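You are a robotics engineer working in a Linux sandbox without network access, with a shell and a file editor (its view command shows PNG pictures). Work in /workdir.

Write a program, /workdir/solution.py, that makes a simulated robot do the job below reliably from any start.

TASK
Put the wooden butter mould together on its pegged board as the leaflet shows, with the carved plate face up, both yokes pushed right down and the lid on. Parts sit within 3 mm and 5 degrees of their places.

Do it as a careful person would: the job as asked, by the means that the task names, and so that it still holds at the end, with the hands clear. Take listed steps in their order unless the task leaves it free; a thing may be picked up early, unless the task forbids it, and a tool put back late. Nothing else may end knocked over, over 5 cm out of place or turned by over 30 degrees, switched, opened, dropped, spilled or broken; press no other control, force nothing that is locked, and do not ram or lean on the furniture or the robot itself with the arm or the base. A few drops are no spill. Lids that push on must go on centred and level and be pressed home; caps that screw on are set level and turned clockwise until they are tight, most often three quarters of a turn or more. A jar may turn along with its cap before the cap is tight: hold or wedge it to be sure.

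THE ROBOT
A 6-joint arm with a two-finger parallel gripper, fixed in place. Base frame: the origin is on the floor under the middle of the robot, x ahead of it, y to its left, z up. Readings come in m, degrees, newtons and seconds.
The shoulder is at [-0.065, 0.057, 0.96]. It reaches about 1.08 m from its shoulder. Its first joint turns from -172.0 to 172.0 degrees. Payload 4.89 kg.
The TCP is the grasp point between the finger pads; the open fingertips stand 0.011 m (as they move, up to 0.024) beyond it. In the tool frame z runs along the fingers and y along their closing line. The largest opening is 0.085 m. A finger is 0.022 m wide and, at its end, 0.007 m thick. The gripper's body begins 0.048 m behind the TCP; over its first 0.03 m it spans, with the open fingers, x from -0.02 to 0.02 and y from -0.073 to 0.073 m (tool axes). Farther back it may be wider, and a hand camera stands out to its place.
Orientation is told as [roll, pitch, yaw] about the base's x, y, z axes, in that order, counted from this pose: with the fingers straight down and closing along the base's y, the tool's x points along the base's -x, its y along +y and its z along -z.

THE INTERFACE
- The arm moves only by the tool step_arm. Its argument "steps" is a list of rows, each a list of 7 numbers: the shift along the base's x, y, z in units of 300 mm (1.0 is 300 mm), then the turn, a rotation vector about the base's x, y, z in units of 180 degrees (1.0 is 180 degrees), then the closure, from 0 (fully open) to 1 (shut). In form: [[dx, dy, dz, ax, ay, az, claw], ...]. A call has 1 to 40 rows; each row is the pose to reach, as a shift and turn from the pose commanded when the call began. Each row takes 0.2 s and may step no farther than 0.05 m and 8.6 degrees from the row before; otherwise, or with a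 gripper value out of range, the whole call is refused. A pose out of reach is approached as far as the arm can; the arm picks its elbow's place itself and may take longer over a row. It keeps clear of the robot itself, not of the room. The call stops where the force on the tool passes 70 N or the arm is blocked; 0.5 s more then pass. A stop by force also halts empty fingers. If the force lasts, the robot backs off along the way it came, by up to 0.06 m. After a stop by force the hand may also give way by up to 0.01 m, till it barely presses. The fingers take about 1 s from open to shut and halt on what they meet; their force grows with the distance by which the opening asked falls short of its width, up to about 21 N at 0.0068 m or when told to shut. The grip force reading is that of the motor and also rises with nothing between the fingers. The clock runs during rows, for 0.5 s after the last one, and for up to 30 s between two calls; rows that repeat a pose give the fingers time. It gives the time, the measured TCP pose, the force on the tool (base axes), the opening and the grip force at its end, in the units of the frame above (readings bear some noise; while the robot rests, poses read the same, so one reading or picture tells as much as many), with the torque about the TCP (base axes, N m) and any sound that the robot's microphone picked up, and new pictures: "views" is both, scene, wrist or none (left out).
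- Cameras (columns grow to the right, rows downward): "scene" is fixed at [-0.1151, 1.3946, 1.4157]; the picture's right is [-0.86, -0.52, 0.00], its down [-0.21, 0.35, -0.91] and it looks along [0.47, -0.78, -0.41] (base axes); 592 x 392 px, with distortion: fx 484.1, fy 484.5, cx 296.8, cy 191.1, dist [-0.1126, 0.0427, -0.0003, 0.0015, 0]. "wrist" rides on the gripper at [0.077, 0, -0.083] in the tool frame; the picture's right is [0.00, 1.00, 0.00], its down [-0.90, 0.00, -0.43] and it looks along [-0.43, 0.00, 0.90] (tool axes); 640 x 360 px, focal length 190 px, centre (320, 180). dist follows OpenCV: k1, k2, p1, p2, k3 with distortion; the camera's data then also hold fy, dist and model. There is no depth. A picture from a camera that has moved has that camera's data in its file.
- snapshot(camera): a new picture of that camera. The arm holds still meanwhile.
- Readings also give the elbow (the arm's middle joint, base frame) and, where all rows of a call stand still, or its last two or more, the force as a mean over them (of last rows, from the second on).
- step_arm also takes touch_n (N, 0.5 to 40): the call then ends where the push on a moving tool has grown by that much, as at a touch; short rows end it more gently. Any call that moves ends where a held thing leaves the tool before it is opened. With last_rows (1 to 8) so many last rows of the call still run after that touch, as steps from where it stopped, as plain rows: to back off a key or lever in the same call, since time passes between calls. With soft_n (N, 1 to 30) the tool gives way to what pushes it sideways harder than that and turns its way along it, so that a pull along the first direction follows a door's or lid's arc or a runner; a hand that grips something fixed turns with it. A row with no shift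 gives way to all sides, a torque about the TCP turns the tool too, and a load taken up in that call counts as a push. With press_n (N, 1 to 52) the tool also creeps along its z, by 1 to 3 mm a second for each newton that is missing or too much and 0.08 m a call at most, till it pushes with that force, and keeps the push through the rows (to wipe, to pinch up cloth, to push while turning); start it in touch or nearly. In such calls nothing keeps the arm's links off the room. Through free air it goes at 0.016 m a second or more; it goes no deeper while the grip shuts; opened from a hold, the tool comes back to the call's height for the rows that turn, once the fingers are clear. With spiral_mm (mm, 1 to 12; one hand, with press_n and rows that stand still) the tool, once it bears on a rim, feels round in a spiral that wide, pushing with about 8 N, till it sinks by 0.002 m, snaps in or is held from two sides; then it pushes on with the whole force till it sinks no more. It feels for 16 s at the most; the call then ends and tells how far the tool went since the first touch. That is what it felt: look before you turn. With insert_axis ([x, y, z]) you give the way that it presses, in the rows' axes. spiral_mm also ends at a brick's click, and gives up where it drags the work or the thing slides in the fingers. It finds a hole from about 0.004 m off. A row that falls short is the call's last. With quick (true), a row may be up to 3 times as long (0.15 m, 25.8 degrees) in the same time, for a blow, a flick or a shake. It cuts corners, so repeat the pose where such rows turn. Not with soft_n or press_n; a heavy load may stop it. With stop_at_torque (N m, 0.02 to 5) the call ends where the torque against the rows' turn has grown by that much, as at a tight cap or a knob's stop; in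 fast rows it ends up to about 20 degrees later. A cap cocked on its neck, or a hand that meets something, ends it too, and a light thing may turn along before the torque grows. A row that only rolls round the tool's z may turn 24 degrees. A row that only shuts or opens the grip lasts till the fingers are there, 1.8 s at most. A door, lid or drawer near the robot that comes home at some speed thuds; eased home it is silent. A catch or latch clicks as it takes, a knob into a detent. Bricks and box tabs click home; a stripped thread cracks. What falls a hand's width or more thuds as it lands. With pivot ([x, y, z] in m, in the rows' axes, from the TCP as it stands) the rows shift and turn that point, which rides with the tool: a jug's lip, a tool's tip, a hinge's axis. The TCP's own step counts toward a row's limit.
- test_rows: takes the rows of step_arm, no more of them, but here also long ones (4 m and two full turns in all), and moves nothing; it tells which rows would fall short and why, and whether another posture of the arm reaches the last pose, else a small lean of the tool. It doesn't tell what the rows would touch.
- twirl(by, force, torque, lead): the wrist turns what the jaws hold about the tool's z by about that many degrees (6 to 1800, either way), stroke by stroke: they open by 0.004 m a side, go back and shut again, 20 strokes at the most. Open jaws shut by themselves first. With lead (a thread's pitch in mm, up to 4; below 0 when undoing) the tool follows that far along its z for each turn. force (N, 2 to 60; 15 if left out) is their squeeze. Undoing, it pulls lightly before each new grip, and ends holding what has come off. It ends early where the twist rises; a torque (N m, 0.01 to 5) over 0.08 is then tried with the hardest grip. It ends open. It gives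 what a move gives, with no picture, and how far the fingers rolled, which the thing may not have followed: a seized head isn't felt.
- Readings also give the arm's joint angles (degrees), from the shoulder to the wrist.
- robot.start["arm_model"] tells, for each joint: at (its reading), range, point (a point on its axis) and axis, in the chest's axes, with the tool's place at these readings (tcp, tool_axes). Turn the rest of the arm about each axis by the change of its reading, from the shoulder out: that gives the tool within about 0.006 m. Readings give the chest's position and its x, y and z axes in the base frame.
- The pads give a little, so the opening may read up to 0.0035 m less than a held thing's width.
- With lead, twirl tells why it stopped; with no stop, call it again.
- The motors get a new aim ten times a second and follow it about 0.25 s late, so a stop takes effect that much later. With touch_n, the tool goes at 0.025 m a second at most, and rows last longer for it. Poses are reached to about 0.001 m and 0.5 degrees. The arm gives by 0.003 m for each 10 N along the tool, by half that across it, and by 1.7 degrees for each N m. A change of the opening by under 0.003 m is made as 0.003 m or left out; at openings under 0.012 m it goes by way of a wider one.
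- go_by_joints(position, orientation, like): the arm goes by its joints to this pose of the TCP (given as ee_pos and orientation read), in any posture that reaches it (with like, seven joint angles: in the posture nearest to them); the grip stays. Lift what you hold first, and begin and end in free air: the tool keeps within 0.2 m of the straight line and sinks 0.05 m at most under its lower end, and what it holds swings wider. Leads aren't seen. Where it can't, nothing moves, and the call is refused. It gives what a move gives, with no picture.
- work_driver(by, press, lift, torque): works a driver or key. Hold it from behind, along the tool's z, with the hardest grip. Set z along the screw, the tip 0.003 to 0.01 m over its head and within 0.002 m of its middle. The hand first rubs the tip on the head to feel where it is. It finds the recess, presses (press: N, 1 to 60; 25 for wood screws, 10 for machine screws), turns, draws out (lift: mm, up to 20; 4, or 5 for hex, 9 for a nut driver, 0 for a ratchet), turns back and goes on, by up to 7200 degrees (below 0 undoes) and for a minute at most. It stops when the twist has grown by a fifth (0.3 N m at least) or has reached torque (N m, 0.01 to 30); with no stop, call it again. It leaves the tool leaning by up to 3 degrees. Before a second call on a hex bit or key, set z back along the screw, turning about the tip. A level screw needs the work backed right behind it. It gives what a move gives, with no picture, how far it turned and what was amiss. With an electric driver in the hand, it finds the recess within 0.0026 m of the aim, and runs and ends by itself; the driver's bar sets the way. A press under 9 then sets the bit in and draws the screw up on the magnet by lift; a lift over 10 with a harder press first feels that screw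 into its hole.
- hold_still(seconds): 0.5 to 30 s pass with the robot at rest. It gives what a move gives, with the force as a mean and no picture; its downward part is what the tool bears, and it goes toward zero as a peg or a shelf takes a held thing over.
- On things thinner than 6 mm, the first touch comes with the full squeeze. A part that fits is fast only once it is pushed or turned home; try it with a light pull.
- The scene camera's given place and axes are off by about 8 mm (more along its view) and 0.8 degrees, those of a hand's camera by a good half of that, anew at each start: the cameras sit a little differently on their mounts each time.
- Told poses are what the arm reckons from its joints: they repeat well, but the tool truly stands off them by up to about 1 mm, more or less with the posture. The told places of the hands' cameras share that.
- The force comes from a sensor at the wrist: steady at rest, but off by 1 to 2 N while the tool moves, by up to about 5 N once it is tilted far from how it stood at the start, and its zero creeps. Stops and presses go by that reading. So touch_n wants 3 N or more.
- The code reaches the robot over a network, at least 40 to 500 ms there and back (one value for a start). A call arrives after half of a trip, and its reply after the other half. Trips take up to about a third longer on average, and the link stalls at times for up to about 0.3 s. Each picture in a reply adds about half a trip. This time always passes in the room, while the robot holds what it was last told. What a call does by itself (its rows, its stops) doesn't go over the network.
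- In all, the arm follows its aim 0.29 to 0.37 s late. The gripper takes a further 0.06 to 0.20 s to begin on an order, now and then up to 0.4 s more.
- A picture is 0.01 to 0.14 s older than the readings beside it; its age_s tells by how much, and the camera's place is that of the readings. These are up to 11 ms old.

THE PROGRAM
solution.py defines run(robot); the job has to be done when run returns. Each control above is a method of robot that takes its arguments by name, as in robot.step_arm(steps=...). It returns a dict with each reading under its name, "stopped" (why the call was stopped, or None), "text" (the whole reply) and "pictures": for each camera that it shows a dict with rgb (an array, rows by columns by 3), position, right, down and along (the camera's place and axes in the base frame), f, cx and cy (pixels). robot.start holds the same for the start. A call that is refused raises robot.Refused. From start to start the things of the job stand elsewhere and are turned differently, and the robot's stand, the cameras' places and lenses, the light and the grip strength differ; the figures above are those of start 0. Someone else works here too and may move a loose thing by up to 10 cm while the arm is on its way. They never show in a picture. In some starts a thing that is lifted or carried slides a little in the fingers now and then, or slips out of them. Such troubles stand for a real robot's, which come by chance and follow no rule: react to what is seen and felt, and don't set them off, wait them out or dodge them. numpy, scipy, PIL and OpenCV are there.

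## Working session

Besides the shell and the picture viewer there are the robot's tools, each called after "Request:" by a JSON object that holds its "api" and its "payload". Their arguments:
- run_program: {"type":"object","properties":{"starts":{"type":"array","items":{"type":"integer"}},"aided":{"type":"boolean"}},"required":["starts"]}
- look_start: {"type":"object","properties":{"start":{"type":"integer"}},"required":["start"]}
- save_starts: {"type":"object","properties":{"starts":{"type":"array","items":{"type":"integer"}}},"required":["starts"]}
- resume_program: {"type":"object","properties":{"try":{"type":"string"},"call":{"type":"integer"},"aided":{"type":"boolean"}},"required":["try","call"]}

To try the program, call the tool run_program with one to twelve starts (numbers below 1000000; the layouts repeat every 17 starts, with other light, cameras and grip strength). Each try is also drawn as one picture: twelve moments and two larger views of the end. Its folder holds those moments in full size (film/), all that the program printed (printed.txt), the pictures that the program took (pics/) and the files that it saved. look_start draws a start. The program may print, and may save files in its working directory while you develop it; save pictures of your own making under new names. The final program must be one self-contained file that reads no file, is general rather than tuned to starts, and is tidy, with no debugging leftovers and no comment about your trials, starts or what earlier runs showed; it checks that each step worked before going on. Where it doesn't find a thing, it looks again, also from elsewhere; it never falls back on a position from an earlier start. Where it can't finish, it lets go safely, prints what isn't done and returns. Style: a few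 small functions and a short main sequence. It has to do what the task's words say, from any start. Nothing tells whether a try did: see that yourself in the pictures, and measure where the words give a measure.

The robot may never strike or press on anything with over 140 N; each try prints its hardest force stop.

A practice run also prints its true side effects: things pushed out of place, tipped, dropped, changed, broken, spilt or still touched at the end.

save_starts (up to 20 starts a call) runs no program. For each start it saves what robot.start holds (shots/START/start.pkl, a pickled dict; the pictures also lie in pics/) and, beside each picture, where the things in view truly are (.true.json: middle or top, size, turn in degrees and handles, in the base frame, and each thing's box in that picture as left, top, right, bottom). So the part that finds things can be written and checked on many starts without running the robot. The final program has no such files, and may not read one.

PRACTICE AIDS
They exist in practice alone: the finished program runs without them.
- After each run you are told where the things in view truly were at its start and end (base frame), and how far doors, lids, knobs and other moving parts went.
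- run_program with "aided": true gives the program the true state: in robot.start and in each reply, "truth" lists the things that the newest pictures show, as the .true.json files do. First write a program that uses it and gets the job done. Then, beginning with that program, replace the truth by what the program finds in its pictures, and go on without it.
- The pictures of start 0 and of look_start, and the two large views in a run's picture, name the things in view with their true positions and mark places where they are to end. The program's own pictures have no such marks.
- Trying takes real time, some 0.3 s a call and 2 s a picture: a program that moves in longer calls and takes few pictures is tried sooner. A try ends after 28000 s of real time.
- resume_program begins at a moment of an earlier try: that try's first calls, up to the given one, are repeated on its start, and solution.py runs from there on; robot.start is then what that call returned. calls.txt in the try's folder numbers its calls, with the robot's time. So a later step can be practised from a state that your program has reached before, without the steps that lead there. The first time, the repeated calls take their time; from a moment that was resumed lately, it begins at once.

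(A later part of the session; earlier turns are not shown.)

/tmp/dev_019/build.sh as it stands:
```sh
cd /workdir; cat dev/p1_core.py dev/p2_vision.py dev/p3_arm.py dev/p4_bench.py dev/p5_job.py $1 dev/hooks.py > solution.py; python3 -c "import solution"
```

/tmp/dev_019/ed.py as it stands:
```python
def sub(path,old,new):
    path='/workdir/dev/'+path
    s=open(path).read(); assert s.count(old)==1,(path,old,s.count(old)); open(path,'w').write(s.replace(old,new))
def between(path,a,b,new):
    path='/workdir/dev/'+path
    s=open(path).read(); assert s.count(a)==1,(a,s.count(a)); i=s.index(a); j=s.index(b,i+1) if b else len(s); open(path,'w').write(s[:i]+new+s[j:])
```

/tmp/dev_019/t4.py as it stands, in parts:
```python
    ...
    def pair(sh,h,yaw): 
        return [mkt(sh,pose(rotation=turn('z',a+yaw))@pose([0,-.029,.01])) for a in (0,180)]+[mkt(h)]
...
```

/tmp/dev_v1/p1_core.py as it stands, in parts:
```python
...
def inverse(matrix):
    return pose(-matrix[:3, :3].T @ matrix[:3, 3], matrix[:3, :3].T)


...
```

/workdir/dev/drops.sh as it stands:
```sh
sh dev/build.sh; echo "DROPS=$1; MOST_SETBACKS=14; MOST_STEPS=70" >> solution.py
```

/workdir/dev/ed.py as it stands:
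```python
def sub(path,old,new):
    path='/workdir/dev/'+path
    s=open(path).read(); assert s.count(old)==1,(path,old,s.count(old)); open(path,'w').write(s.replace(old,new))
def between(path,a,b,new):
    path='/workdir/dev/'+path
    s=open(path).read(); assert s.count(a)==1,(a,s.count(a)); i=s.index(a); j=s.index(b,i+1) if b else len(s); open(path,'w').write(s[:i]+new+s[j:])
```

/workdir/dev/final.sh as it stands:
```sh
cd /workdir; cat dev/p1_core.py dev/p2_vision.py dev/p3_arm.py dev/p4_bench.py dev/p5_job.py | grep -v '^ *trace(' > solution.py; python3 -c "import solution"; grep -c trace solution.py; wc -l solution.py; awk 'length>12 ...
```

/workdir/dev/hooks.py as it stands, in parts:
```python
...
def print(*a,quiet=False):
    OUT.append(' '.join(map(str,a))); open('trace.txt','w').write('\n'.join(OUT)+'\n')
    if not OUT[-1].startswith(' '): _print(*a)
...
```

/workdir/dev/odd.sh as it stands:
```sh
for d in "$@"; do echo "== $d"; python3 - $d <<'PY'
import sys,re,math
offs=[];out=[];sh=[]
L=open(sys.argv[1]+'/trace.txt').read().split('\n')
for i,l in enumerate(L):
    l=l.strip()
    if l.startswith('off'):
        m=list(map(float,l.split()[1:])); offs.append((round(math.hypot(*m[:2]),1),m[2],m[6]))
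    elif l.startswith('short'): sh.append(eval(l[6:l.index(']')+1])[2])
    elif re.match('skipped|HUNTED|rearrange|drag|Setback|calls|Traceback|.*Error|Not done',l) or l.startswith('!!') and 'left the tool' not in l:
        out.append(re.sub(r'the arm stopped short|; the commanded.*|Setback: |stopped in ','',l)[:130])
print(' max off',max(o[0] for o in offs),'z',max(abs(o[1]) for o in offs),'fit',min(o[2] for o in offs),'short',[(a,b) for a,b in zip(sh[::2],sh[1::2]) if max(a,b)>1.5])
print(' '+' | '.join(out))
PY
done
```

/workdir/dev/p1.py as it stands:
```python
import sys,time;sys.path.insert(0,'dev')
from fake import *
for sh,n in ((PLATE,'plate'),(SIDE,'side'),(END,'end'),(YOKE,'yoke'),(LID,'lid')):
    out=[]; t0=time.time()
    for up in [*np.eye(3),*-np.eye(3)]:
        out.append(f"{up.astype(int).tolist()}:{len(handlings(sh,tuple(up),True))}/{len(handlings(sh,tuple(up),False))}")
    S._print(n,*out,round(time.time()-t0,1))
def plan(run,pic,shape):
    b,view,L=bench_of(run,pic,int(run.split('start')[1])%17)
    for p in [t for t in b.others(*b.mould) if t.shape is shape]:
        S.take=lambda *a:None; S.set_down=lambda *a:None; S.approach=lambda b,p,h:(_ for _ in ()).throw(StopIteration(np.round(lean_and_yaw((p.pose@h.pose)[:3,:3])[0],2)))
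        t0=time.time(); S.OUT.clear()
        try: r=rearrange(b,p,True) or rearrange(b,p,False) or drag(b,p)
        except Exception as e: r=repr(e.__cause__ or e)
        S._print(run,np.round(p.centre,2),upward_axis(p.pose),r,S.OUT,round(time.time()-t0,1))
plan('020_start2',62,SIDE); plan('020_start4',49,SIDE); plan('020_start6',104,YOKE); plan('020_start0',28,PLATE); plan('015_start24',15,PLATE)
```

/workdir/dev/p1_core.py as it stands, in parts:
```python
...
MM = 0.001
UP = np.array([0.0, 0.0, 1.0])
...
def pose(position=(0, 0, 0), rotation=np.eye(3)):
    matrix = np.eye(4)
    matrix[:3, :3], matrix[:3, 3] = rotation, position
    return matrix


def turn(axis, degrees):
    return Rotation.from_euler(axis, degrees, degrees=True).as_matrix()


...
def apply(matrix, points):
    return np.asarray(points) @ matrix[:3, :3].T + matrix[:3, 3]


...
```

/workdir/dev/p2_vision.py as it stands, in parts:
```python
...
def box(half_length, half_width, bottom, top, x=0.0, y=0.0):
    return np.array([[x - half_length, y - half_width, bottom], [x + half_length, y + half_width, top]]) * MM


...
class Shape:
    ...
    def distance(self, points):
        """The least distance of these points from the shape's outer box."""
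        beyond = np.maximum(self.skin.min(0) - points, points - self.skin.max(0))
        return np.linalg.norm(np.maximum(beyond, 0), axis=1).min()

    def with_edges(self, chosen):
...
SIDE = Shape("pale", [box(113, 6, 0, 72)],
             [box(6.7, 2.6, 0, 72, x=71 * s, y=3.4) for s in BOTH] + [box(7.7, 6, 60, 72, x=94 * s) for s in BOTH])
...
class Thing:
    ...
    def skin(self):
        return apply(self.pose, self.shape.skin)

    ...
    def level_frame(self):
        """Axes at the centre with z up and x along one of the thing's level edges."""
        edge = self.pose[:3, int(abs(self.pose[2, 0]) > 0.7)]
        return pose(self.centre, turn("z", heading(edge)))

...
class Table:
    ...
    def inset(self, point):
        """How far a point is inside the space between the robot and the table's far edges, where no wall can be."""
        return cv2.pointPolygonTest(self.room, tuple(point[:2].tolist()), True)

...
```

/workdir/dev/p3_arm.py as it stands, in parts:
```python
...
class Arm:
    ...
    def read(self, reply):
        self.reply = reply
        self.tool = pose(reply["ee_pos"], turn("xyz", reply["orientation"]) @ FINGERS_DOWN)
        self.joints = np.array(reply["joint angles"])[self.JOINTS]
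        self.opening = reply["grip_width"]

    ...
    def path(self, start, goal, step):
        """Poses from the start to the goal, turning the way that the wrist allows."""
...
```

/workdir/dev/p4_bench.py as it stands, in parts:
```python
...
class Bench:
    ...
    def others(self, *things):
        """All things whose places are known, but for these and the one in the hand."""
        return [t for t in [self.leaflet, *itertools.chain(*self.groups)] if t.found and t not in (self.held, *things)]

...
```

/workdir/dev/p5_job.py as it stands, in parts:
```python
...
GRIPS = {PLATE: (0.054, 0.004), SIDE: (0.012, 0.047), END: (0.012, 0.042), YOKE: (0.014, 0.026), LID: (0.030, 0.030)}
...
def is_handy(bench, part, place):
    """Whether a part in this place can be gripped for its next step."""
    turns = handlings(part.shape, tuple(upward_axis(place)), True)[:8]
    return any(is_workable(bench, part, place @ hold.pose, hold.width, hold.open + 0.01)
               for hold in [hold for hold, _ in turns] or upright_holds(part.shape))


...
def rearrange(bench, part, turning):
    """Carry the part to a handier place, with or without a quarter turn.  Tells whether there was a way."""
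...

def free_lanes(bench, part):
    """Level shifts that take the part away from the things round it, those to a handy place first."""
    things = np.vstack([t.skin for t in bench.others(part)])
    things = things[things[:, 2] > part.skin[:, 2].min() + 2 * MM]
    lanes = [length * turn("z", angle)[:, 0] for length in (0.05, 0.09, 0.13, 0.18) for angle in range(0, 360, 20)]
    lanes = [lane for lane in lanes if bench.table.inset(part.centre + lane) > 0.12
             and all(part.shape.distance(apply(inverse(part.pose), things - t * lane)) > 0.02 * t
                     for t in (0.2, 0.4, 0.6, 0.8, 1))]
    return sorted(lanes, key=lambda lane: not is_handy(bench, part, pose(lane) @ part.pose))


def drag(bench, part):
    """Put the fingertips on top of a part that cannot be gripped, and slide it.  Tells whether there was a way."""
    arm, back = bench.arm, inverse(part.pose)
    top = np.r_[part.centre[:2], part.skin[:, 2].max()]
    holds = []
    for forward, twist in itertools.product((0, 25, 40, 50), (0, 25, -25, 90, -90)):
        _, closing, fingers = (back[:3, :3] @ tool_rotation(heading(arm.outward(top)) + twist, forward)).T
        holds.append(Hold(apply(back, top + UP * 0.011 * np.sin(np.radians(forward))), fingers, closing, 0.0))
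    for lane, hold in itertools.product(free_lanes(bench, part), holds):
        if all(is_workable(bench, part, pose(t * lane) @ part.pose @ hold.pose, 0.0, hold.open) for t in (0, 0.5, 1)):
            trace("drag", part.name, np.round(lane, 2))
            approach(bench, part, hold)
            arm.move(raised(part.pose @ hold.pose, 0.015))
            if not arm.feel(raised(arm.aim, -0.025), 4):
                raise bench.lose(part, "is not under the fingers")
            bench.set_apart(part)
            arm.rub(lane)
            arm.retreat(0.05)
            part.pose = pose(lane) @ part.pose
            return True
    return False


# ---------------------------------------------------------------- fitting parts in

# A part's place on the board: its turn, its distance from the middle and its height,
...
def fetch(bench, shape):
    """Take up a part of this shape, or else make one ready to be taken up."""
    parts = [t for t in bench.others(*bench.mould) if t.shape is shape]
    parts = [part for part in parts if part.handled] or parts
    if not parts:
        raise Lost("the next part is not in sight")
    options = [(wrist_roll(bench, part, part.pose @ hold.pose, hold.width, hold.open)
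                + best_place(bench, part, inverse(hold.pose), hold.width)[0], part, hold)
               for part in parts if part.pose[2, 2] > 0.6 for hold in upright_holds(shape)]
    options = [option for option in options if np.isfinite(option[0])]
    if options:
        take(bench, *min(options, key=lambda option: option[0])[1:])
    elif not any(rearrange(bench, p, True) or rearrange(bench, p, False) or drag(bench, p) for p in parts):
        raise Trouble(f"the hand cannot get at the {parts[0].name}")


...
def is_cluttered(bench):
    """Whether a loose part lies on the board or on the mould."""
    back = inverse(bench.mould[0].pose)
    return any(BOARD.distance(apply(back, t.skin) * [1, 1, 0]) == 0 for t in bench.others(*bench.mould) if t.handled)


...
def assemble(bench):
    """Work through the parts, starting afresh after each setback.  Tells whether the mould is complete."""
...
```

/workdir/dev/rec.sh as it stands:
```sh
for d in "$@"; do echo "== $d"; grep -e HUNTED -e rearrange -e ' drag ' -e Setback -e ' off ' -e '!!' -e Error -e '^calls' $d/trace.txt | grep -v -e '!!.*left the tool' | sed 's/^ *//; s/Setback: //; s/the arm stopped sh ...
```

Request:
{"api": "run_program", "payload": {"starts": [49,50,51,52,53,54]}}

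```text
start 49: the program ran to its end; ended at 568 s after 302 calls; force stops 0; side effects: none; picture: runs/027_start49/film.png
truly, at the start (base frame, m): mould board middle [0.343, 0.447, 0.755], turned -69.0 degrees; carved plate middle [0.816, 0.34, 0.748], turned -57.0 degrees; long mould side middle [0.276, 0.795, 0.786], turned -23.0 degrees; short mould end middle [0.54, 0.57, 0.781], turned -66.0 degrees; locking yoke middle [0.081, 0.651, 0.759], turned 168.0 degrees; long mould side middle [0.299, 0.848, 0.786], turned 157.0 degrees; short mould end middle [0.564, 0.517, 0.781], turned -66.0 degrees; locking yoke middle [0.172, 0.582, 0.759], turned 97.0 degrees; mould lid middle [0.63, 0.303, 0.765], turned 53.0 degrees; long draining holder middle [0.287, 0.821, 0.751], turned -23.0 degrees; short draining holder middle [0.552, 0.544, 0.751], turned -66.0 degrees
truly, at the end (base frame, m): mould board middle [0.342, 0.447, 0.755], turned -69.0 degrees; long mould side middle [0.374, 0.459, 0.788], turned 111.0 degrees; short mould end middle [0.317, 0.513, 0.793], turned -69.0 degrees; locking yoke middle [0.376, 0.359, 0.819], turned 111.0 degrees; long mould side middle [0.31, 0.434, 0.788], turned -69.0 degrees; short mould end middle [0.368, 0.38, 0.793], turned -69.0 degrees; locking yoke middle [0.308, 0.534, 0.819], turned 112.0 degrees; mould lid middle [0.341, 0.446, 0.837], turned 111.0 degrees; short draining holder middle [0.552, 0.544, 0.751], turned -66.0 degrees; long draining holder middle [0.287, 0.821, 0.751], turned -23.0 degrees
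The butter mould is assembled.
calls 302 pictures 71 robot time 568.4 cpu 27

start 50: the program ran to its end; ended at 585 s after 306 calls; force stops 0; side effects: none; picture: runs/027_start50/film.png
truly, at the start (base frame, m): mould board middle [0.674, 0.197, 0.755], turned -141.0 degrees; carved plate middle [0.754, -0.251, 0.748], turned 29.0 degrees; long mould side middle [0.765, 0.521, 0.786], turned -107.0 degrees; short mould end middle [0.79, -0.024, 0.781], turned -83.0 degrees; locking yoke middle [0.587, 0.473, 0.759], turned 10.0 degrees; long mould side middle [0.82, 0.504, 0.786], turned 73.0 degrees; short mould end middle [0.797, -0.081, 0.781], turned -83.0 degrees; locking yoke middle [0.663, 0.415, 0.759], turned 8.0 degrees; mould lid middle [0.612, -0.094, 0.765], turned -161.0 degrees
truly, at the end (base frame, m): mould board middle [0.674, 0.193, 0.755], turned -141.0 degrees; long mould side middle [0.652, 0.219, 0.788], turned -141.0 degrees; locking yoke middle [0.601, 0.134, 0.819], turned -141.0 degrees; long mould side middle [0.695, 0.166, 0.788], turned 39.0 degrees; locking yoke middle [0.747, 0.252, 0.819], turned -141.0 degrees; mould lid middle [0.674, 0.193, 0.837], turned -141.0 degrees; short draining holder middle [0.793, -0.053, 0.751], turned -83.0 degrees; butter mould leaflet middle [0.99, 0.107, 0.873], turned -85.0 degrees; long draining holder middle [0.792, 0.513, 0.751], turned -107.0 degrees
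The butter mould is assembled.
calls 306 pictures 76 robot time 584.5 cpu 32

start 51: the program ran to its end; ended at 517 s after 285 calls; force stops 0; side effects: none; picture: runs/027_start51/film.png
truly, at the start (base frame, m): mould board middle [0.48, 0.317, 0.755], turned 48.0 degrees; carved plate middle [0.816, -0.12, 0.748], turned -146.0 degrees; long mould side middle [0.697, 0.573, 0.786], turned -104.0 degrees; short mould end middle [0.748, 0.17, 0.781], turned -116.0 degrees; locking yoke middle [0.434, 0.603, 0.759], turned -166.0 degrees; long mould side middle [0.753, 0.559, 0.786], turned 76.0 degrees; short mould end middle [0.723, 0.118, 0.781], turned -116.0 degrees; locking yoke middle [0.521, 0.543, 0.759], turned -132.0 degrees; mould lid middle [0.556, -0.006, 0.765], turned 3.0 degrees; short draining holder middle [0.735, 0.144, 0.751], turned -116.0 degrees; butter mould leaflet middle [0.928, 0.216, 0.873], turned -91.0 degrees
truly, at the end (base frame, m): mould board middle [0.481, 0.315, 0.755], turned 47.0 degrees; long mould side middle [0.456, 0.339, 0.788], turned -133.0 degrees; locking yoke middle [0.417, 0.247, 0.819], turned 47.0 degrees; long mould side middle [0.506, 0.292, 0.788], turned 47.0 degrees; short mould end middle [0.432, 0.264, 0.793], turned -133.0 degrees; locking yoke middle [0.546, 0.384, 0.819], turned -133.0 degrees; mould lid middle [0.482, 0.316, 0.837], turned 47.0 degrees; short draining holder middle [0.735, 0.144, 0.751], turned -116.0 degrees; long draining holder middle [0.725, 0.566, 0.751], turned -104.0 degrees
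The butter mould is assembled.
calls 285 pictures 73 robot time 516.7 cpu 23

start 52: the program ran to its end; ended at 566 s after 301 calls; force stops 0; side effects: none; picture: runs/027_start52/film.png
truly, at the start (base frame, m): mould board middle [0.564, 0.22, 0.755], turned -11.0 degrees; carved plate middle [0.658, -0.104, 0.748], turned 38.0 degrees; long mould side middle [0.683, 0.532, 0.786], turned -89.0 degrees; short mould end middle [0.684, 0.067, 0.781], turned -103.0 degrees; locking yoke middle [0.811, 0.592, 0.759], turned -1.0 degrees; long mould side middle [0.741, 0.533, 0.786], turned 91.0 degrees; short mould end middle [0.671, 0.01, 0.781], turned -103.0 degrees; locking yoke middle [0.563, 0.41, 0.759], turned -159.0 degrees; mould lid middle [0.38, -0.005, 0.765], turned -110.0 degrees
truly, at the end (base frame, m): mould board middle [0.564, 0.22, 0.755], turned -11.0 degrees; long mould side middle [0.571, 0.253, 0.788], turned 169.0 degrees; locking yoke middle [0.656, 0.201, 0.819], turned -11.0 degrees; long mould side middle [0.557, 0.186, 0.788], turned -11.0 degrees; short mould end middle [0.495, 0.234, 0.793], turned -12.0 degrees; locking yoke middle [0.472, 0.238, 0.819], turned 168.0 degrees; mould lid middle [0.565, 0.22, 0.837], turned -12.0 degrees; short draining holder middle [0.677, 0.038, 0.751], turned -103.0 degrees; long draining holder middle [0.712, 0.533, 0.751], turned -89.0 degrees
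The butter mould is assembled.
calls 301 pictures 74 robot time 565.4 cpu 23

start 53: the program ran to its end; ended at 555 s after 308 calls; force stops 0; side effects: none; picture: runs/027_start53/film.png
truly, at the start (base frame, m): mould board middle [0.526, 0.165, 0.755], turned 4.0 degrees; carved plate middle [0.933, -0.067, 0.748], turned 120.0 degrees; long mould side middle [0.731, 0.4, 0.786], turned -103.0 degrees; short mould end middle [0.775, -0.008, 0.781], turned -86.0 degrees; locking yoke middle [0.608, 0.578, 0.759], turned -124.0 degrees; long mould side middle [0.787, 0.387, 0.786], turned 77.0 degrees; short mould end middle [0.779, -0.066, 0.781], turned -86.0 degrees; locking yoke middle [0.571, 0.358, 0.759], turned -113.0 degrees; mould lid middle [0.619, -0.05, 0.765], turned -83.0 degrees
truly, at the end (base frame, m): mould board middle [0.524, 0.165, 0.755], turned 4.0 degrees; long mould side middle [0.521, 0.2, 0.788], turned -176.0 degrees; locking yoke middle [0.616, 0.172, 0.819], turned 4.0 degrees; long mould side middle [0.525, 0.131, 0.788], turned 4.0 degrees; short mould end middle [0.452, 0.161, 0.793], turned 4.0 degrees; locking yoke middle [0.429, 0.16, 0.819], turned 4.0 degrees; mould lid middle [0.523, 0.165, 0.837], turned 4.0 degrees; short draining holder middle [0.777, -0.037, 0.751], turned -86.0 degrees; long draining holder middle [0.759, 0.393, 0.751], turned -103.0 degrees
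The butter mould is assembled.
calls 308 pictures 85 robot time 554.4 cpu 26

start 54: the program ran to its end; ended at 575 s after 287 calls; force stops 0; side effects: none; picture: runs/027_start54/film.png
truly, at the start (base frame, m): mould board middle [0.665, 0.108, 0.755], turned 100.0 degrees; carved plate middle [0.766, -0.317, 0.748], turned -15.0 degrees; long mould side middle [0.814, 0.318, 0.786], turned -100.0 degrees; short mould end middle [0.867, -0.023, 0.781], turned -91.0 degrees; locking yoke middle [0.629, 0.465, 0.759], turned 35.0 degrees; long mould side middle [0.871, 0.308, 0.786], turned 80.0 degrees; short mould end middle [0.866, -0.081, 0.781], turned -91.0 degrees; locking yoke middle [0.553, 0.362, 0.759], turned 109.0 degrees; mould lid middle [0.708, -0.184, 0.765], turned -165.0 degrees; short draining holder middle [0.867, -0.052, 0.751], turned -91.0 degrees
truly, at the end (base frame, m): mould board middle [0.664, 0.108, 0.755], turned 100.0 degrees; long mould side middle [0.697, 0.114, 0.788], turned 100.0 degrees; short mould end middle [0.652, 0.179, 0.793], turned -80.0 degrees; locking yoke middle [0.68, 0.016, 0.819], turned 100.0 degrees; long mould side middle [0.63, 0.102, 0.788], turned -80.0 degrees; locking yoke middle [0.648, 0.201, 0.819], turned 100.0 degrees; mould lid middle [0.664, 0.108, 0.837], turned 100.0 degrees; short draining holder middle [0.867, -0.052, 0.751], turned -91.0 degrees; long draining holder middle [0.842, 0.313, 0.751], turned -100.0 degrees; butter mould leaflet middle [1.055, 0.058, 0.873], turned -94.0 degrees
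The butter mould is assembled.
calls 287 pictures 71 robot time 574.4 cpu 24
```

```bash
cd /workdir; sh dev/odd.sh $(ls -d runs/* | tail -6)
```

```text
== runs/027_start49
 max off 1.6 z 0.87 fit 0.76 short [(12.2, -0.0)]
 calls 302 pictures 71 robot time 568.4 cpu 27
== runs/027_start50
 max off 0.9 z 0.74 fit 0.89 short [(8.2, -0.8), (4.7, -0.5), (11.6, -0.5), (11.6, -0.3)]
 rearrange long side [0. 0. 1.] [0. 0. 1.] [ 0.52 -0.31] | calls 306 pictures 76 robot time 584.5 cpu 32
== runs/027_start51
 max off 1.1 z 0.71 fit 0.8 short [(5.9, -2.4), (3.2, 2.9), (12.3, 0.2)]
 calls 285 pictures 73 robot time 516.7 cpu 23
== runs/027_start52
 max off 1.1 z 0.6 fit 0.79 short []
 rearrange yoke [0. 0. 1.] [0. 0. 1.] [0.36 0.55] | calls 301 pictures 74 robot time 565.4 cpu 23
== runs/027_start53
 max off 1.1 z 1.21 fit 0.76 short [(4.9, -0.6), (4.8, -0.5), (2.3, 2.3)]
 calls 308 pictures 85 robot time 554.4 cpu 26
== runs/027_start54
 max off 0.8 z 0.59 fit 0.87 short []
 calls 287 pictures 71 robot time 574.4 cpu 24
```

```bash
cd /workdir; sh dev/final.sh; cp solution.py dev/final_v2.py; sh dev/drops.sh "{'plate':0.5,'long side':0.35,'end':0.35,'yoke':0.35,'lid':0.7}"; tail -1 solution.py
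```

```text
0
1560 solution.py
DROPS={'plate':0.5,'long side':0.35,'end':0.35,'yoke':0.35,'lid':0.7}; MOST_SETBACKS=14; MOST_STEPS=70
```

Request:
{"api": "run_program", "payload": {"starts": [1,2,3,5,6,8], "aided": true}}

```text
start 1: the program ran to its end; ended at 530 s after 252 calls; force stops 0; side effects: none; picture: runs/028_start1/film.png
truly, at the start (base frame, m): mould board middle [0.564, 0.219, 0.755], turned -11.0 degrees; carved plate middle [0.658, -0.104, 0.748], turned 38.0 degrees; long mould side middle [0.683, 0.532, 0.786], turned -89.0 degrees; short mould end middle [0.684, 0.066, 0.781], turned -103.0 degrees; locking yoke middle [0.812, 0.592, 0.759], turned -1.0 degrees; long mould side middle [0.741, 0.533, 0.786], turned 91.0 degrees; short mould end middle [0.671, 0.01, 0.781], turned -103.0 degrees; locking yoke middle [0.563, 0.41, 0.759], turned -159.0 degrees; mould lid middle [0.38, -0.006, 0.765], turned -110.0 degrees; long draining holder middle [0.712, 0.532, 0.751], turned -89.0 degrees; short draining holder middle [0.677, 0.038, 0.751], turned -103.0 degrees
truly, at the end (base frame, m): mould board middle [0.564, 0.219, 0.755], turned -11.0 degrees; carved plate middle [0.585, 0.327, 0.748], turned -11.0 degrees; long mould side middle [0.683, 0.532, 0.786], turned -89.0 degrees; short mould end middle [0.684, 0.066, 0.781], turned -103.0 degrees; locking yoke middle [0.812, 0.592, 0.759], turned -1.0 degrees; long mould side middle [0.741, 0.533, 0.786], turned 91.0 degrees; short mould end middle [0.671, 0.01, 0.781], turned -103.0 degrees; locking yoke middle [0.563, 0.411, 0.759], turned -158.0 degrees; mould lid middle [0.38, -0.006, 0.765], turned -110.0 degrees; long draining holder middle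 [0.712, 0.532, 0.751], turned -89.0 degrees
Setback: the arm stopped short (practice drop of plate at [0.5866, 0.3271, 0.8697]).
Setback: the hand cannot get at the plate.
Setback: the hand cannot get at the plate.
Setback: the hand cannot get at the plate.
Setback: the hand cannot get at the plate.
Setback: the hand cannot get at the plate.
Setback: the hand cannot get at the plate.
Setback: the hand cannot get at the plate.
Setback: the hand cannot get at the plate.
Setback: the hand cannot get at the plate.
Setback: the hand cannot get at the plate.
Setback: the hand cannot get at the plate.
Setback: the hand cannot get at the plate.
Setback: the hand cannot get at the plate.
Setback: the hand cannot get at the plate.
Not done. Still to be fitted: carved plate, long side, long side, end, end, yoke, yoke, lid.
calls 252 pictures 105 robot time 529.9 cpu 67

start 2: the program ran to its end; ended at 1579 s after 775 calls; force stops 0; side effects: none; picture: runs/028_start2/film.png
truly, at the start (base frame, m): mould board middle [0.526, 0.165, 0.755], turned 4.0 degrees; carved plate middle [0.933, -0.067, 0.748], turned 120.0 degrees; long mould side middle [0.731, 0.4, 0.786], turned -103.0 degrees; short mould end middle [0.775, -0.008, 0.781], turned -86.0 degrees; locking yoke middle [0.608, 0.578, 0.759], turned -124.0 degrees; long mould side middle [0.787, 0.387, 0.786], turned 77.0 degrees; short mould end middle [0.779, -0.066, 0.781], turned -86.0 degrees; locking yoke middle [0.571, 0.358, 0.759], turned -113.0 degrees; mould lid middle [0.619, -0.05, 0.765], turned -83.0 degrees
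truly, at the end (base frame, m): mould board middle [0.526, 0.165, 0.755], turned 4.0 degrees; long mould side middle [0.523, 0.199, 0.788], turned -176.0 degrees; short mould end middle [0.455, 0.16, 0.793], turned 4.0 degrees; locking yoke middle [0.619, 0.17, 0.819], turned 4.0 degrees; long mould side middle [0.528, 0.131, 0.788], turned 4.0 degrees; locking yoke middle [0.432, 0.159, 0.819], turned 4.0 degrees; mould lid middle [0.526, 0.165, 0.837], turned 4.0 degrees; short draining holder middle [0.777, -0.037, 0.751], turned -86.0 degrees; long draining holder middle [0.759, 0.393, 0.751], turned -103.0 degrees
Setback: the arm stopped short (practice drop of end at [0.61, 0.0538, 0.9358]).
Setback: the arm stopped short (stopped in row 5: the held thing left the tool; the commanded pose is now the measured one).
Setback: the arm stopped short (stopped in row 20: the held thing left the tool; the commanded pose is now the measured one).
Setback: the arm stopped short (stopped in row 18: the held thing left the tool; the commanded pose is now the measured one).
Setback: the arm stopped short (practice drop of yoke at [0.5715, 0.3574, 0.8256]).
Setback: the arm stopped short (practice drop of yoke at [0.6921, 0.304, 0.9326]).
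Setback: the arm stopped short (stopped in row 6: the held thing left the tool; the commanded pose is now the measured one).
Setback: the arm stopped short (stopped in row 9: the held thing left the tool; the commanded pose is now the measured one).
Setback: the yoke does not lie as it did.
The butter mould is assembled.
calls 775 pictures 238 robot time 1579.4 cpu 167

start 3: the program ran to its end; ended at 888 s after 442 calls; force stops 0; side effects: none; picture: runs/028_start3/film.png
truly, at the start (base frame, m): mould board middle [0.665, 0.108, 0.755], turned 100.0 degrees; carved plate middle [0.766, -0.317, 0.748], turned -15.0 degrees; long mould side middle [0.814, 0.318, 0.786], turned -100.0 degrees; short mould end middle [0.867, -0.023, 0.781], turned -91.0 degrees; locking yoke middle [0.629, 0.464, 0.759], turned 35.0 degrees; long mould side middle [0.871, 0.307, 0.786], turned 80.0 degrees; short mould end middle [0.866, -0.081, 0.781], turned -91.0 degrees; locking yoke middle [0.553, 0.362, 0.759], turned 109.0 degrees; mould lid middle [0.708, -0.184, 0.765], turned -165.0 degrees; short draining holder middle [0.867, -0.052, 0.751], turned -91.0 degrees
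truly, at the end (base frame, m): mould board middle [0.66, 0.106, 0.755], turned 100.0 degrees; long mould side middle [0.694, 0.111, 0.788], turned 99.0 degrees; short mould end middle [0.649, 0.176, 0.793], turned 99.0 degrees; locking yoke middle [0.675, 0.013, 0.819], turned 99.0 degrees; long mould side middle [0.626, 0.101, 0.788], turned -81.0 degrees; locking yoke middle [0.645, 0.199, 0.819], turned 99.0 degrees; mould lid middle [0.661, 0.106, 0.837], turned 99.0 degrees; short draining holder middle [0.867, -0.052, 0.751], turned -91.0 degrees; long draining holder middle [0.842, 0.313, 0.751], turned -100.0 degrees; butter mould leaflet middle [1.055, 0.058, 0.873], turned -94.0 degrees
Setback: the arm stopped short (practice drop of end at [0.6373, 0.2877, 0.9648]).
Setback: the arm stopped short (practice drop of end at [0.7958, -0.0781, 0.9366]).
Setback: the arm stopped short (stopped in row 2: the held thing left the tool; the commanded pose is now the measured one).
The butter mould is assembled.
calls 442 pictures 120 robot time 887.4 cpu 63

start 5: the program ran to its end; ended at 1133 s after 584 calls; force stops 0; side effects: none; picture: runs/028_start5/film.png
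truly, at the start (base frame, m): mould board middle [0.67, 0.144, 0.755], turned 4.0 degrees; carved plate middle [0.639, -0.298, 0.748], turned -166.0 degrees; long mould side middle [0.765, 0.396, 0.786], turned -80.0 degrees; short mould end middle [0.745, -0.04, 0.781], turned -92.0 degrees; locking yoke middle [0.629, 0.517, 0.759], turned 100.0 degrees; long mould side middle [0.822, 0.406, 0.786], turned 100.0 degrees; short mould end middle [0.743, -0.098, 0.781], turned -92.0 degrees; locking yoke middle [0.614, 0.334, 0.759], turned 78.0 degrees; mould lid middle [0.582, -0.102, 0.765], turned -9.0 degrees; short draining holder middle [0.744, -0.069, 0.751], turned -92.0 degrees; long draining holder middle [0.793, 0.401, 0.751], turned -80.0 degrees
truly, at the end (base frame, m): mould board middle [0.667, 0.163, 0.755], turned 6.0 degrees; long mould side middle [0.664, 0.197, 0.788], turned -174.0 degrees; short mould end middle [0.597, 0.156, 0.793], turned -174.0 degrees; locking yoke middle [0.575, 0.153, 0.819], turned 5.0 degrees; long mould side middle [0.671, 0.129, 0.788], turned 6.0 degrees; locking yoke middle [0.761, 0.172, 0.819], turned 5.0 degrees; mould lid middle [0.668, 0.162, 0.837], turned 6.0 degrees; long draining holder middle [0.793, 0.401, 0.751], turned -80.0 degrees; short draining holder middle [0.744, -0.069, 0.751], turned -92.0 degrees; butter mould leaflet middle [1.03, 0.189, 0.873], turned -99.0 degrees
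Setback: the arm stopped short (practice drop of plate at [0.6458, -0.1348, 0.8771]).
Setback: the arm stopped short (practice drop of end at [0.7414, 0.1486, 0.9155]).
Setback: the mould does not look as it should.
Setback: the mould does not look as it should.
Setback: the arm stopped short (practice drop of lid at [0.6688, 0.1626, 0.8985]).
The butter mould is assembled.
calls 584 pictures 157 robot time 1132.7 cpu 82

start 6: the program ran to its end; ended at 27 s after 15 calls; force stops 0; side effects: none; picture: runs/028_start6/film.png
truly, at the start (base frame, m): mould board middle [0.508, 0.518, 0.755], turned 144.0 degrees; carved plate middle [0.763, 0.216, 0.748], turned -96.0 degrees; long mould side middle [0.279, 0.75, 0.786], turned -43.0 degrees; short mould end middle [0.694, 0.435, 0.781], turned -51.0 degrees; locking yoke middle [0.148, 0.662, 0.759], turned -31.0 degrees; long mould side middle [0.319, 0.792, 0.786], turned 137.0 degrees; short mould end middle [0.73, 0.39, 0.781], turned -51.0 degrees; locking yoke middle [0.285, 0.452, 0.759], turned 57.0 degrees; mould lid middle [0.535, 0.249, 0.765], turned 141.0 degrees
truly, at the end (base frame, m): mould board middle [0.508, 0.518, 0.755], turned 144.0 degrees; carved plate middle [0.763, 0.216, 0.748], turned -96.0 degrees; long mould side middle [0.279, 0.75, 0.786], turned -43.0 degrees; short mould end middle [0.694, 0.435, 0.781], turned -51.0 degrees; locking yoke middle [0.148, 0.662, 0.759], turned -31.0 degrees; long mould side middle [0.319, 0.792, 0.786], turned 137.0 degrees; short mould end middle [0.73, 0.39, 0.781], turned -51.0 degrees; locking yoke middle [0.285, 0.452, 0.759], turned 57.0 degrees; mould lid middle [0.535, 0.249, 0.765], turned 141.0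 degrees; short draining holder middle [0.712, 0.413, 0.751], turned -51.0 degrees
^^^^^^^^^^^^^^
  File "solution.py", line 1538, in recover
    bench.take_stock(None if bench.calibrated else bench.get_bearings())
                                                   ~~~~~~~~~~~~~~~~~~^^
  File "solution.py", line 1014, in get_bearings
    views = self.survey(round_number)
  File "solution.py", line 977, in survey
    return self.look_from(pose(spot, tool_rotation(table.yaw + twist)) for spot in spots)
           ~~~~~~~~~~~~~~^^^^^^^^^^^^^^^^^^^^^^^^^^^^^^^^^^^^^^^^^^^^^^^^^^^^^^^^^^^^^^^^
  File "solution.py", line 1652, in _look_from
    near=goal is not None and min(self.others(),key=lambda t:self.gap(goal,self.arm.opening,[o for o in self.others() if o is not t],self.load)).name
                              ~~~^^^^^^^^^^^^^^^^^^^^^^^^^^^^^^^^^^^^^^^^^^^^^^^^^^^^^^^^^^^^^^^^^^^^^^^^^^^^^^^^^^^^^^^^^^^^^^^^^^^^^^^^^^^^^^^
ValueError: min() iterable argument is empty

calls 15 pictures 6 robot time 26.9 cpu 0

start 8: the program ran to its end; ended at 725 s after 364 calls; force stops 0; side effects: none; picture: runs/028_start8/film.png
truly, at the start (base frame, m): mould board middle [0.723, -0.072, 0.755], turned 14.0 degrees; carved plate middle [0.759, -0.396, 0.748], turned 74.0 degrees; long mould side middle [0.804, 0.243, 0.786], turned -76.0 degrees; short mould end middle [0.768, -0.221, 0.781], turned -89.0 degrees; locking yoke middle [0.576, 0.228, 0.759], turned 103.0 degrees; long mould side middle [0.86, 0.257, 0.786], turned 104.0 degrees; short mould end middle [0.769, -0.279, 0.781], turned -89.0 degrees; locking yoke middle [0.663, 0.12, 0.759], turned 39.0 degrees; mould lid middle [0.492, -0.328, 0.765], turned -103.0 degrees
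truly, at the end (base frame, m): mould board middle [0.723, -0.072, 0.755], turned 14.0 degrees; carved plate middle [0.723, -0.072, 0.77], turned -165.0 degrees; long mould side middle [0.804, 0.243, 0.786], turned -76.0 degrees; short mould end middle [0.768, -0.221, 0.781], turned -89.0 degrees; locking yoke middle [0.576, 0.228, 0.759], turned 103.0 degrees; long mould side middle [0.744, 0.052, 0.746], turned -164.0 degrees; short mould end middle [0.769, -0.279, 0.781], turned -89.0 degrees; locking yoke middle [0.654, 0.132, 0.759], turned 46.0 degrees; mould lid middle [0.492, -0.328, 0.765], turned -103.0 degrees; short draining holder middle [0.768, -0.25, 0.751], turned -89.0 degrees; long draining holder middle [0.832, 0.25, 0.751], turned -76.0 degrees; butter mould leaflet middle [1.085, -0.082, 0.873], turned -86.0 degrees
Setback: the arm stopped short (practice drop of long side at [0.6996, 0.082, 0.9252]).
Setback: the hand cannot get at the long side.
Setback: the hand cannot get at the long side.
Setback: the hand cannot get at the long side.
Setback: the hand cannot get at the long side.
Setback: the hand cannot get at the long side.
Setback: the hand cannot get at the long side.
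Setback: the hand cannot get at the long side.
Setback: the hand cannot get at the long side.
Setback: the hand cannot get at the long side.
Setback: the hand cannot get at the long side.
Setback: the hand cannot get at the long side.
Setback: the hand cannot get at the long side.
Setback: the hand cannot get at the long side.
Setback: the hand cannot get at the long side.
Not done. Still to be fitted: long side, long side, end, end, yoke, yoke, lid.
calls 364 pictures 144 robot time 725.0 cpu 104
```

```bash
cd /workdir; sed -i 's/near=goal is not None and min(/near=goal is not None and self.others() and min(/' dev/hooks.py; grep -h -m2 HUNTED runs/028_start1/trace.txt runs/028_start8/trace.txt; python3 dev/show.py 028_start1 25,27 1.6 2 120,0,520,260; cp m0.png m1.png; python3 dev/show.py 028_start8 33,35 1.6 2 120,0,520,260; python3 -c "
import cv2,numpy as np;cv2.imwrite('m0.png',np.vstack([cv2.imread('m1.png'),cv2.imread('m0.png')]))"
```

```text
     HUNTED [26] plate 0.88 at [586.0, 326.0, 748.0] up [-0.0, 0.01, 1.0] off 1.5
     HUNTED [33] long side 0.84 at [743.0, 51.0, 746.0] up [-0.0, -1.0, 0.01] off 1.5
     HUNTED [37] long side 0.83 at [743.0, 51.0, 746.0] up [-0.0, -1.0, 0.01] off 1.5
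```

View /workdir/m0.png

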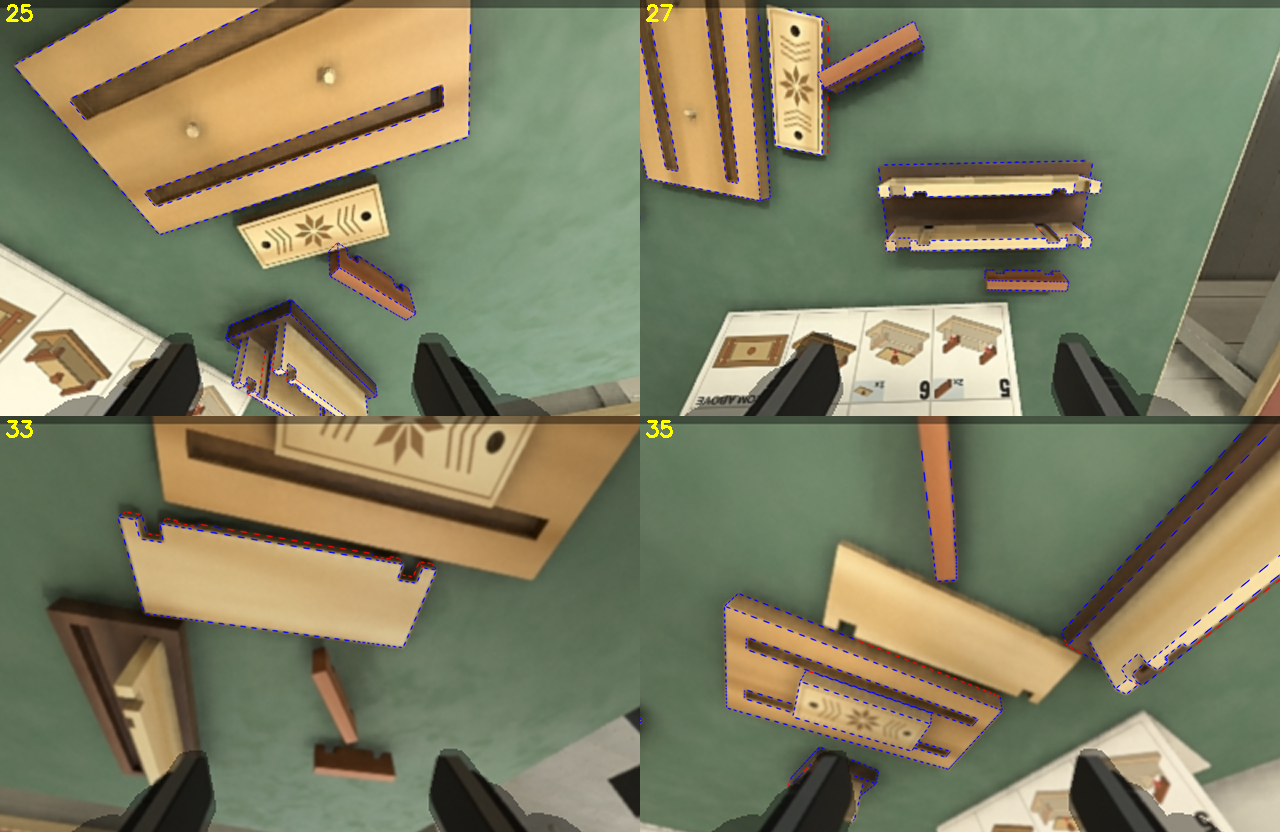

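```bash
cd /workdir; python3 - <<'EOF'
import sys; sys.path.insert(0,'dev')
from ed import *
between('p5_job.py','def free_lanes','def drag','''def free_lanes(bench, part):
    """Level shifts that take the part clear of the things round it: to a handy place and by a wide way first."""
    things = np.vstack([t.skin for t in bench.others(part)])
    things = things[(things[:, 2] > part.skin[:, 2].min() + 2 * MM) & (np.abs(things - part.centre).max(1) < 0.35)]
    things, lanes = apply(inverse(part.pose), np.vstack([things, UP * 9])), []
    for length, angle in itertools.product((0.05, 0.09, 0.13, 0.18, 0.24), range(0, 360, 10)):
        lane = length * part.level_frame[:3, :3] @ turn("z", angle)[:, 0]
        gaps = [part.shape.distance(things - t * lane @ part.pose[:3, :3]) for t in np.linspace(0, 1, 13)]
        if min(gaps) > min(gaps[0], 3 * MM) - MM and gaps[-1] > 0.02 and bench.table.inset(part.centre + lane) > 0.12:
            lanes.append((length - 10 * min(*gaps[2:], 0.01), lane))
    lanes = [lane for _, lane in sorted(lanes, key=lambda pair: pair[0])[:60]]
    return sorted(lanes, key=lambda lane: not is_handy(bench, part, pose(lane) @ part.pose))


''')
sub('p2_vision.py','''        """The least distance of these points from the shape's outer box."""
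        beyond = np.maximum(self.skin.min(0) - points, points - self.skin.max(0))
        return np.linalg.norm(np.maximum(beyond, 0), axis=1).min()
''','''        """The least distance of these points from the shape's outer box; below zero inside it."""
        beyond = np.maximum(self.skin.min(0) - points, points - self.skin.max(0))
        return (np.linalg.norm(np.maximum(beyond, 0), axis=1) + np.minimum(beyond.max(1), 0)).min()
''')
sub('p5_job.py','* [1, 1, 0]) == 0 for t','* [1, 1, 0]) <= 0 for t')
sub('p5_job.py','''# ---------------------------------------------------------------- fitting parts in
''','''def make_room(bench, part):
    """Carry away the nearest loose part that is in this one's way.  Tells whether there was one."""
    gaps = {other: part.shape.distance(apply(inverse(part.pose), other.skin))
            for other in bench.others(part, *bench.mould) if other.shape in GRIPS}
    return any(rearrange(bench, other, False) for other in sorted(gaps, key=gaps.get) if gaps[other] < 0.035)


# ---------------------------------------------------------------- fitting parts in
''')
sub('p5_job.py','''    elif not any(rearrange(bench, p, True) or rearrange(bench, p, False) or drag(bench, p) for p in parts):
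''','''    elif not any(rearrange(bench, p, True) or rearrange(bench, p, False) or drag(bench, p) or make_room(bench, p)
                 for p in parts):
''')
s=open('dev/p1.py').read()
s=s[:s.index('for sh,n')]+s[s.index('def plan'):s.index("plan('020_start2'")]+"for a in sys.argv[1:]:\n    r,i,sh=a.split(','); plan(r,int(i),getattr(S,sh))\n"
s=s.replace("r=rearrange(b,p,True) or rearrange(b,p,False) or drag(b,p)","r=rearrange(b,p,True) or rearrange(b,p,False) or (make_room(b,p),drag(b,p))")
open('dev/p1.py','w').write(s)
EOF
sh dev/build.sh; python3 dev/p1.py 028_start1,30,PLATE 028_start8,42,SIDE 020_start2,62,SIDE 020_start0,28,PLATE 015_start24,15,PLATE
```

```text
028_start1 [0.59 0.33 0.75] [0. 0. 1.] StopIteration(array([ 0., -0.,  0.])) ['     rearrange yoke [0. 0. 1.] [0. 0. 1.] [0.36 0.55]', '     drag plate [-0.24  0.05  0.  ]'] 5.3
028_start8 [0.8  0.24 0.79] [0. 0. 1.] True ['     rearrange long side [0. 0. 1.] [0. 0. 1.] [0.51 0.4 ]'] 1.4
028_start8 [0.74 0.05 0.75] [-0. -1. -0.] (True, False) ['     rearrange yoke [0. 0. 1.] [0. 0. 1.] [0.51 0.4 ]'] 5.6
020_start2 [0.79 0.39 0.79] [0. 0. 1.] True ['     rearrange long side [0. 0. 1.] [0. 0. 1.] [0.41 0.5 ]'] 0.1
020_start2 [0.5  0.27 0.75] [-0. -1. -0.] StopIteration(array([-0.,  0.,  0.])) ['     rearrange yoke [0. 0. 1.] [0. 0. 1.] [0.41 0.5 ]', '     drag long side [-0.09  0.02  0.  ]'] 3.3
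020_start0 [0.41 0.39 0.75] [0. 0. 1.] StopIteration(array([ 0., -0.,  0.])) ['     drag plate [-0.03  0.04  0.  ]'] 2.8
015_start24 [ 0.8  -0.7   0.75] [0. 0. 1.] StopIteration(array([-0.3 , -0.32,  0.  ])) ['     drag plate [-0.08  0.1   0.  ]'] 2.3
```

```bash
cd /workdir; python3 - <<'EOF'
import sys; sys.path.insert(0,'dev')
from ed import *
sub('p5_job.py','or drag(bench, p) or make_room(bench, p)','or make_room(bench, p) or drag(bench, p)')
EOF
cat > /tmp/c.txt <<'EOF'
for t in bench.others():
    if t.shape is SIDE and t.pose[2,2]<0.9: t.handled=True
ORDER=ORDER[:3]
print(assemble(bench))
EOF
python3 dev/resume.py 028_start8 42 /tmp/c.txt
```

```text
call 123 held None [['board', 'plate'], ['long side', 'holder'], ['end', 'end', 'holder'], ['lid'], ['yoke'], ['yoke'], ['long side']]
```

Request:
{"api": "resume_program", "payload": {"try": "028_start8", "call": 123, "aided": true}}

```text
start 8: the program ran to its end; ended at 575 s after 159 calls; force stops 0; side effects: none; picture: runs/029_start8/film.png
truly, at the start (base frame, m): mould board middle [0.723, -0.072, 0.755], turned 14.0 degrees; carved plate middle [0.759, -0.396, 0.748], turned 74.0 degrees; long mould side middle [0.804, 0.243, 0.786], turned -76.0 degrees; short mould end middle [0.768, -0.221, 0.781], turned -89.0 degrees; locking yoke middle [0.576, 0.228, 0.759], turned 103.0 degrees; long mould side middle [0.86, 0.257, 0.786], turned 104.0 degrees; short mould end middle [0.769, -0.279, 0.781], turned -89.0 degrees; locking yoke middle [0.663, 0.12, 0.759], turned 39.0 degrees; mould lid middle [0.492, -0.328, 0.765], turned -103.0 degrees
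truly, at the end (base frame, m): mould board middle [0.723, -0.072, 0.755], turned 14.0 degrees; carved plate middle [0.723, -0.072, 0.77], turned -165.0 degrees; long mould side middle [0.732, -0.105, 0.788], turned 15.0 degrees; short mould end middle [0.768, -0.221, 0.781], turned -89.0 degrees; locking yoke middle [0.576, 0.228, 0.759], turned 103.0 degrees; long mould side middle [0.714, -0.039, 0.788], turned -165.0 degrees; short mould end middle [0.769, -0.279, 0.781], turned -89.0 degrees; locking yoke middle [0.51, 0.399, 0.759], turned -48.0 degrees; mould lid middle [0.492, -0.328, 0.765], turned -103.0 degrees; short draining holder middle [0.768, -0.25, 0.751], turned -89.0 degrees; long draining holder middle [0.832, 0.25, 0.751], turned -76.0 degrees; butter mould leaflet middle [1.085, -0.082, 0.873], turned -86.0 degrees
True
calls 159 pictures 35 robot time 574.6 cpu 18
```

```bash
cd /workdir; sh dev/odd.sh $(ls -d runs/* | tail -1); sh dev/rec.sh runs/028_start2 runs/028_start5; sh dev/odd.sh runs/028_start5 | head -2
```

```text
== runs/029_start8
 max off 0.6 z 0.42 fit 0.87 short []
 rearrange yoke [0. 0. 1.] [0. 0. 1.] [0.51 0.4 ] | rearrange long side [0. 0. 1.] [0. 0. 1.] [ 0.66 -0.45] | drag long side [-0.09 -0.01  0.  ] | rearrange long side [-0. -1. -0.] [1. 0. 0.] [ 0.67 -0.49] | rearrange long side [1. 0. 0.] [0. 0. 1.] [0.66 0.1 ] | calls 159 pictures 35 robot time 574.6 cpu 18
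== runs/028_start2
!! call 132 ['heard: thud'] [0.61, 0.0538, 0.9358] 0.0236
 (practice drop of end at [0.61, 0.0538, 0.9358]).
HUNTED [47] end 0.96 at [692, 22, 770] up [-0, 0, 1] off 1.2
 (stopped in row 5: the held thing left the tool
HUNTED [62] end 0.64 at [525, 171, 779] up [0.79, 0.6, 0.11] off 176.9
HUNTED [66] end 0.61 at [523, 154, 788] up [0.73, 0.68, 0.05] off 177.7
HUNTED [76] end 0.84 at [352, 165, 745] up [-0, 1, 0] off 1.5
HUNTED [80] end 0.86 at [352, 165, 745] up [0.01, 1, 0.01] off 1.3
rearrange end [0 1 0] [0 1 0] [0.38 0.52]
 (stopped in row 20: the held thing left the tool
HUNTED [94] end 0.78 at [390, 354, 745] up [-0, 1, 0.01] off 1.7
HUNTED [98] end 0.85 at [390, 354, 745] up [0.01, 1, 0.01] off 1.8
rearrange end [0 1 0] [0 0 1] [0.41 0.5 ]
 (stopped in row 18: the held thing left the tool
HUNTED [112] end 0.78 at [385, 485, 745] up [-0, 1, 0.01] off 1.4
HUNTED [116] end 0.86 at [385, 485, 745] up [0, -1, 0.02] off 1.4
rearrange end [0 -1 0] [0 0 1] [0.41 0.5 ]
 (practice drop of yoke at [0.5715, 0.3574, 0.8256]).
HUNTED [147] yoke 0.92 at [572, 362, 758] up [-0, -0, 1] off 1.5
!! call 496 ['heard: thud'] [0.6921, 0.304, 0.9326] 0.0256
 (practice drop of yoke at [0.6921, 0.304, 0.9326]).
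HUNTED [168] yoke 0.89 at [640, 366, 746] up [0, 1, 0.01] off 1.6
rearrange yoke [0 1 0] [1 0 0] [0.39 0.51]
 (stopped in row 6: the held thing left the tool
HUNTED [182] yoke 0.92 at [634, 364, 746] up [0, 1, 0.01] off 1.6
rearrange yoke [0 1 0] [-1 0 0] [0.43 0.49]
rearrange yoke [-1 0 0] [0 0 1] [0.41 0.5 ]
 (stopped in row 9: the held thing left the tool
HUNTED [202] yoke 0.93 at [557, 372, 746] up [0, 1, 0.01] off 1.4
rearrange yoke [0 1 0] [1 0 0] [0.39 0.51]
rearrange yoke [1 0 0] [0 0 1] [0.41 0.5 ]
the yoke does not lie as it did.
HUNTED [221] yoke 0.96 at [434, 533, 758] up [-0, -0, 1] off 1.5
calls 775 pictures 238 robot time 1579.4 cpu 167
== runs/028_start5
 (practice drop of plate at [0.6458, 0.1348, 0.8771]).
HUNTED [26] plate 0.95 at [641, -228, 749] up [-0, 0.01, 1] off 0.8
 (practice drop of end at [0.7414, 0.1486, 0.9155]).
HUNTED [69] end 0.91 at [755, 150, 831] up [0.01, 1, 0.01] off 0.7
rearrange end [0 1 0] [0 0 1] [0.41 0.5 ]
the mould does not look as it should.
the mould does not look as it should.
 (practice drop of lid at [0.6688, 0.1626, 0.8985]).
HUNTED [149] lid 0.81 at [669, 163, 838] up [0, 0.01, 1] off 1.0
calls 584 pictures 157 robot time 1132.7 cpu 82
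== runs/028_start5
 max off 1.3 z 0.76 fit 0.88 short [(60.8, 35.2), (61.0, 4.4), (62.1, 0.4), (12.8, 0.6)]
```

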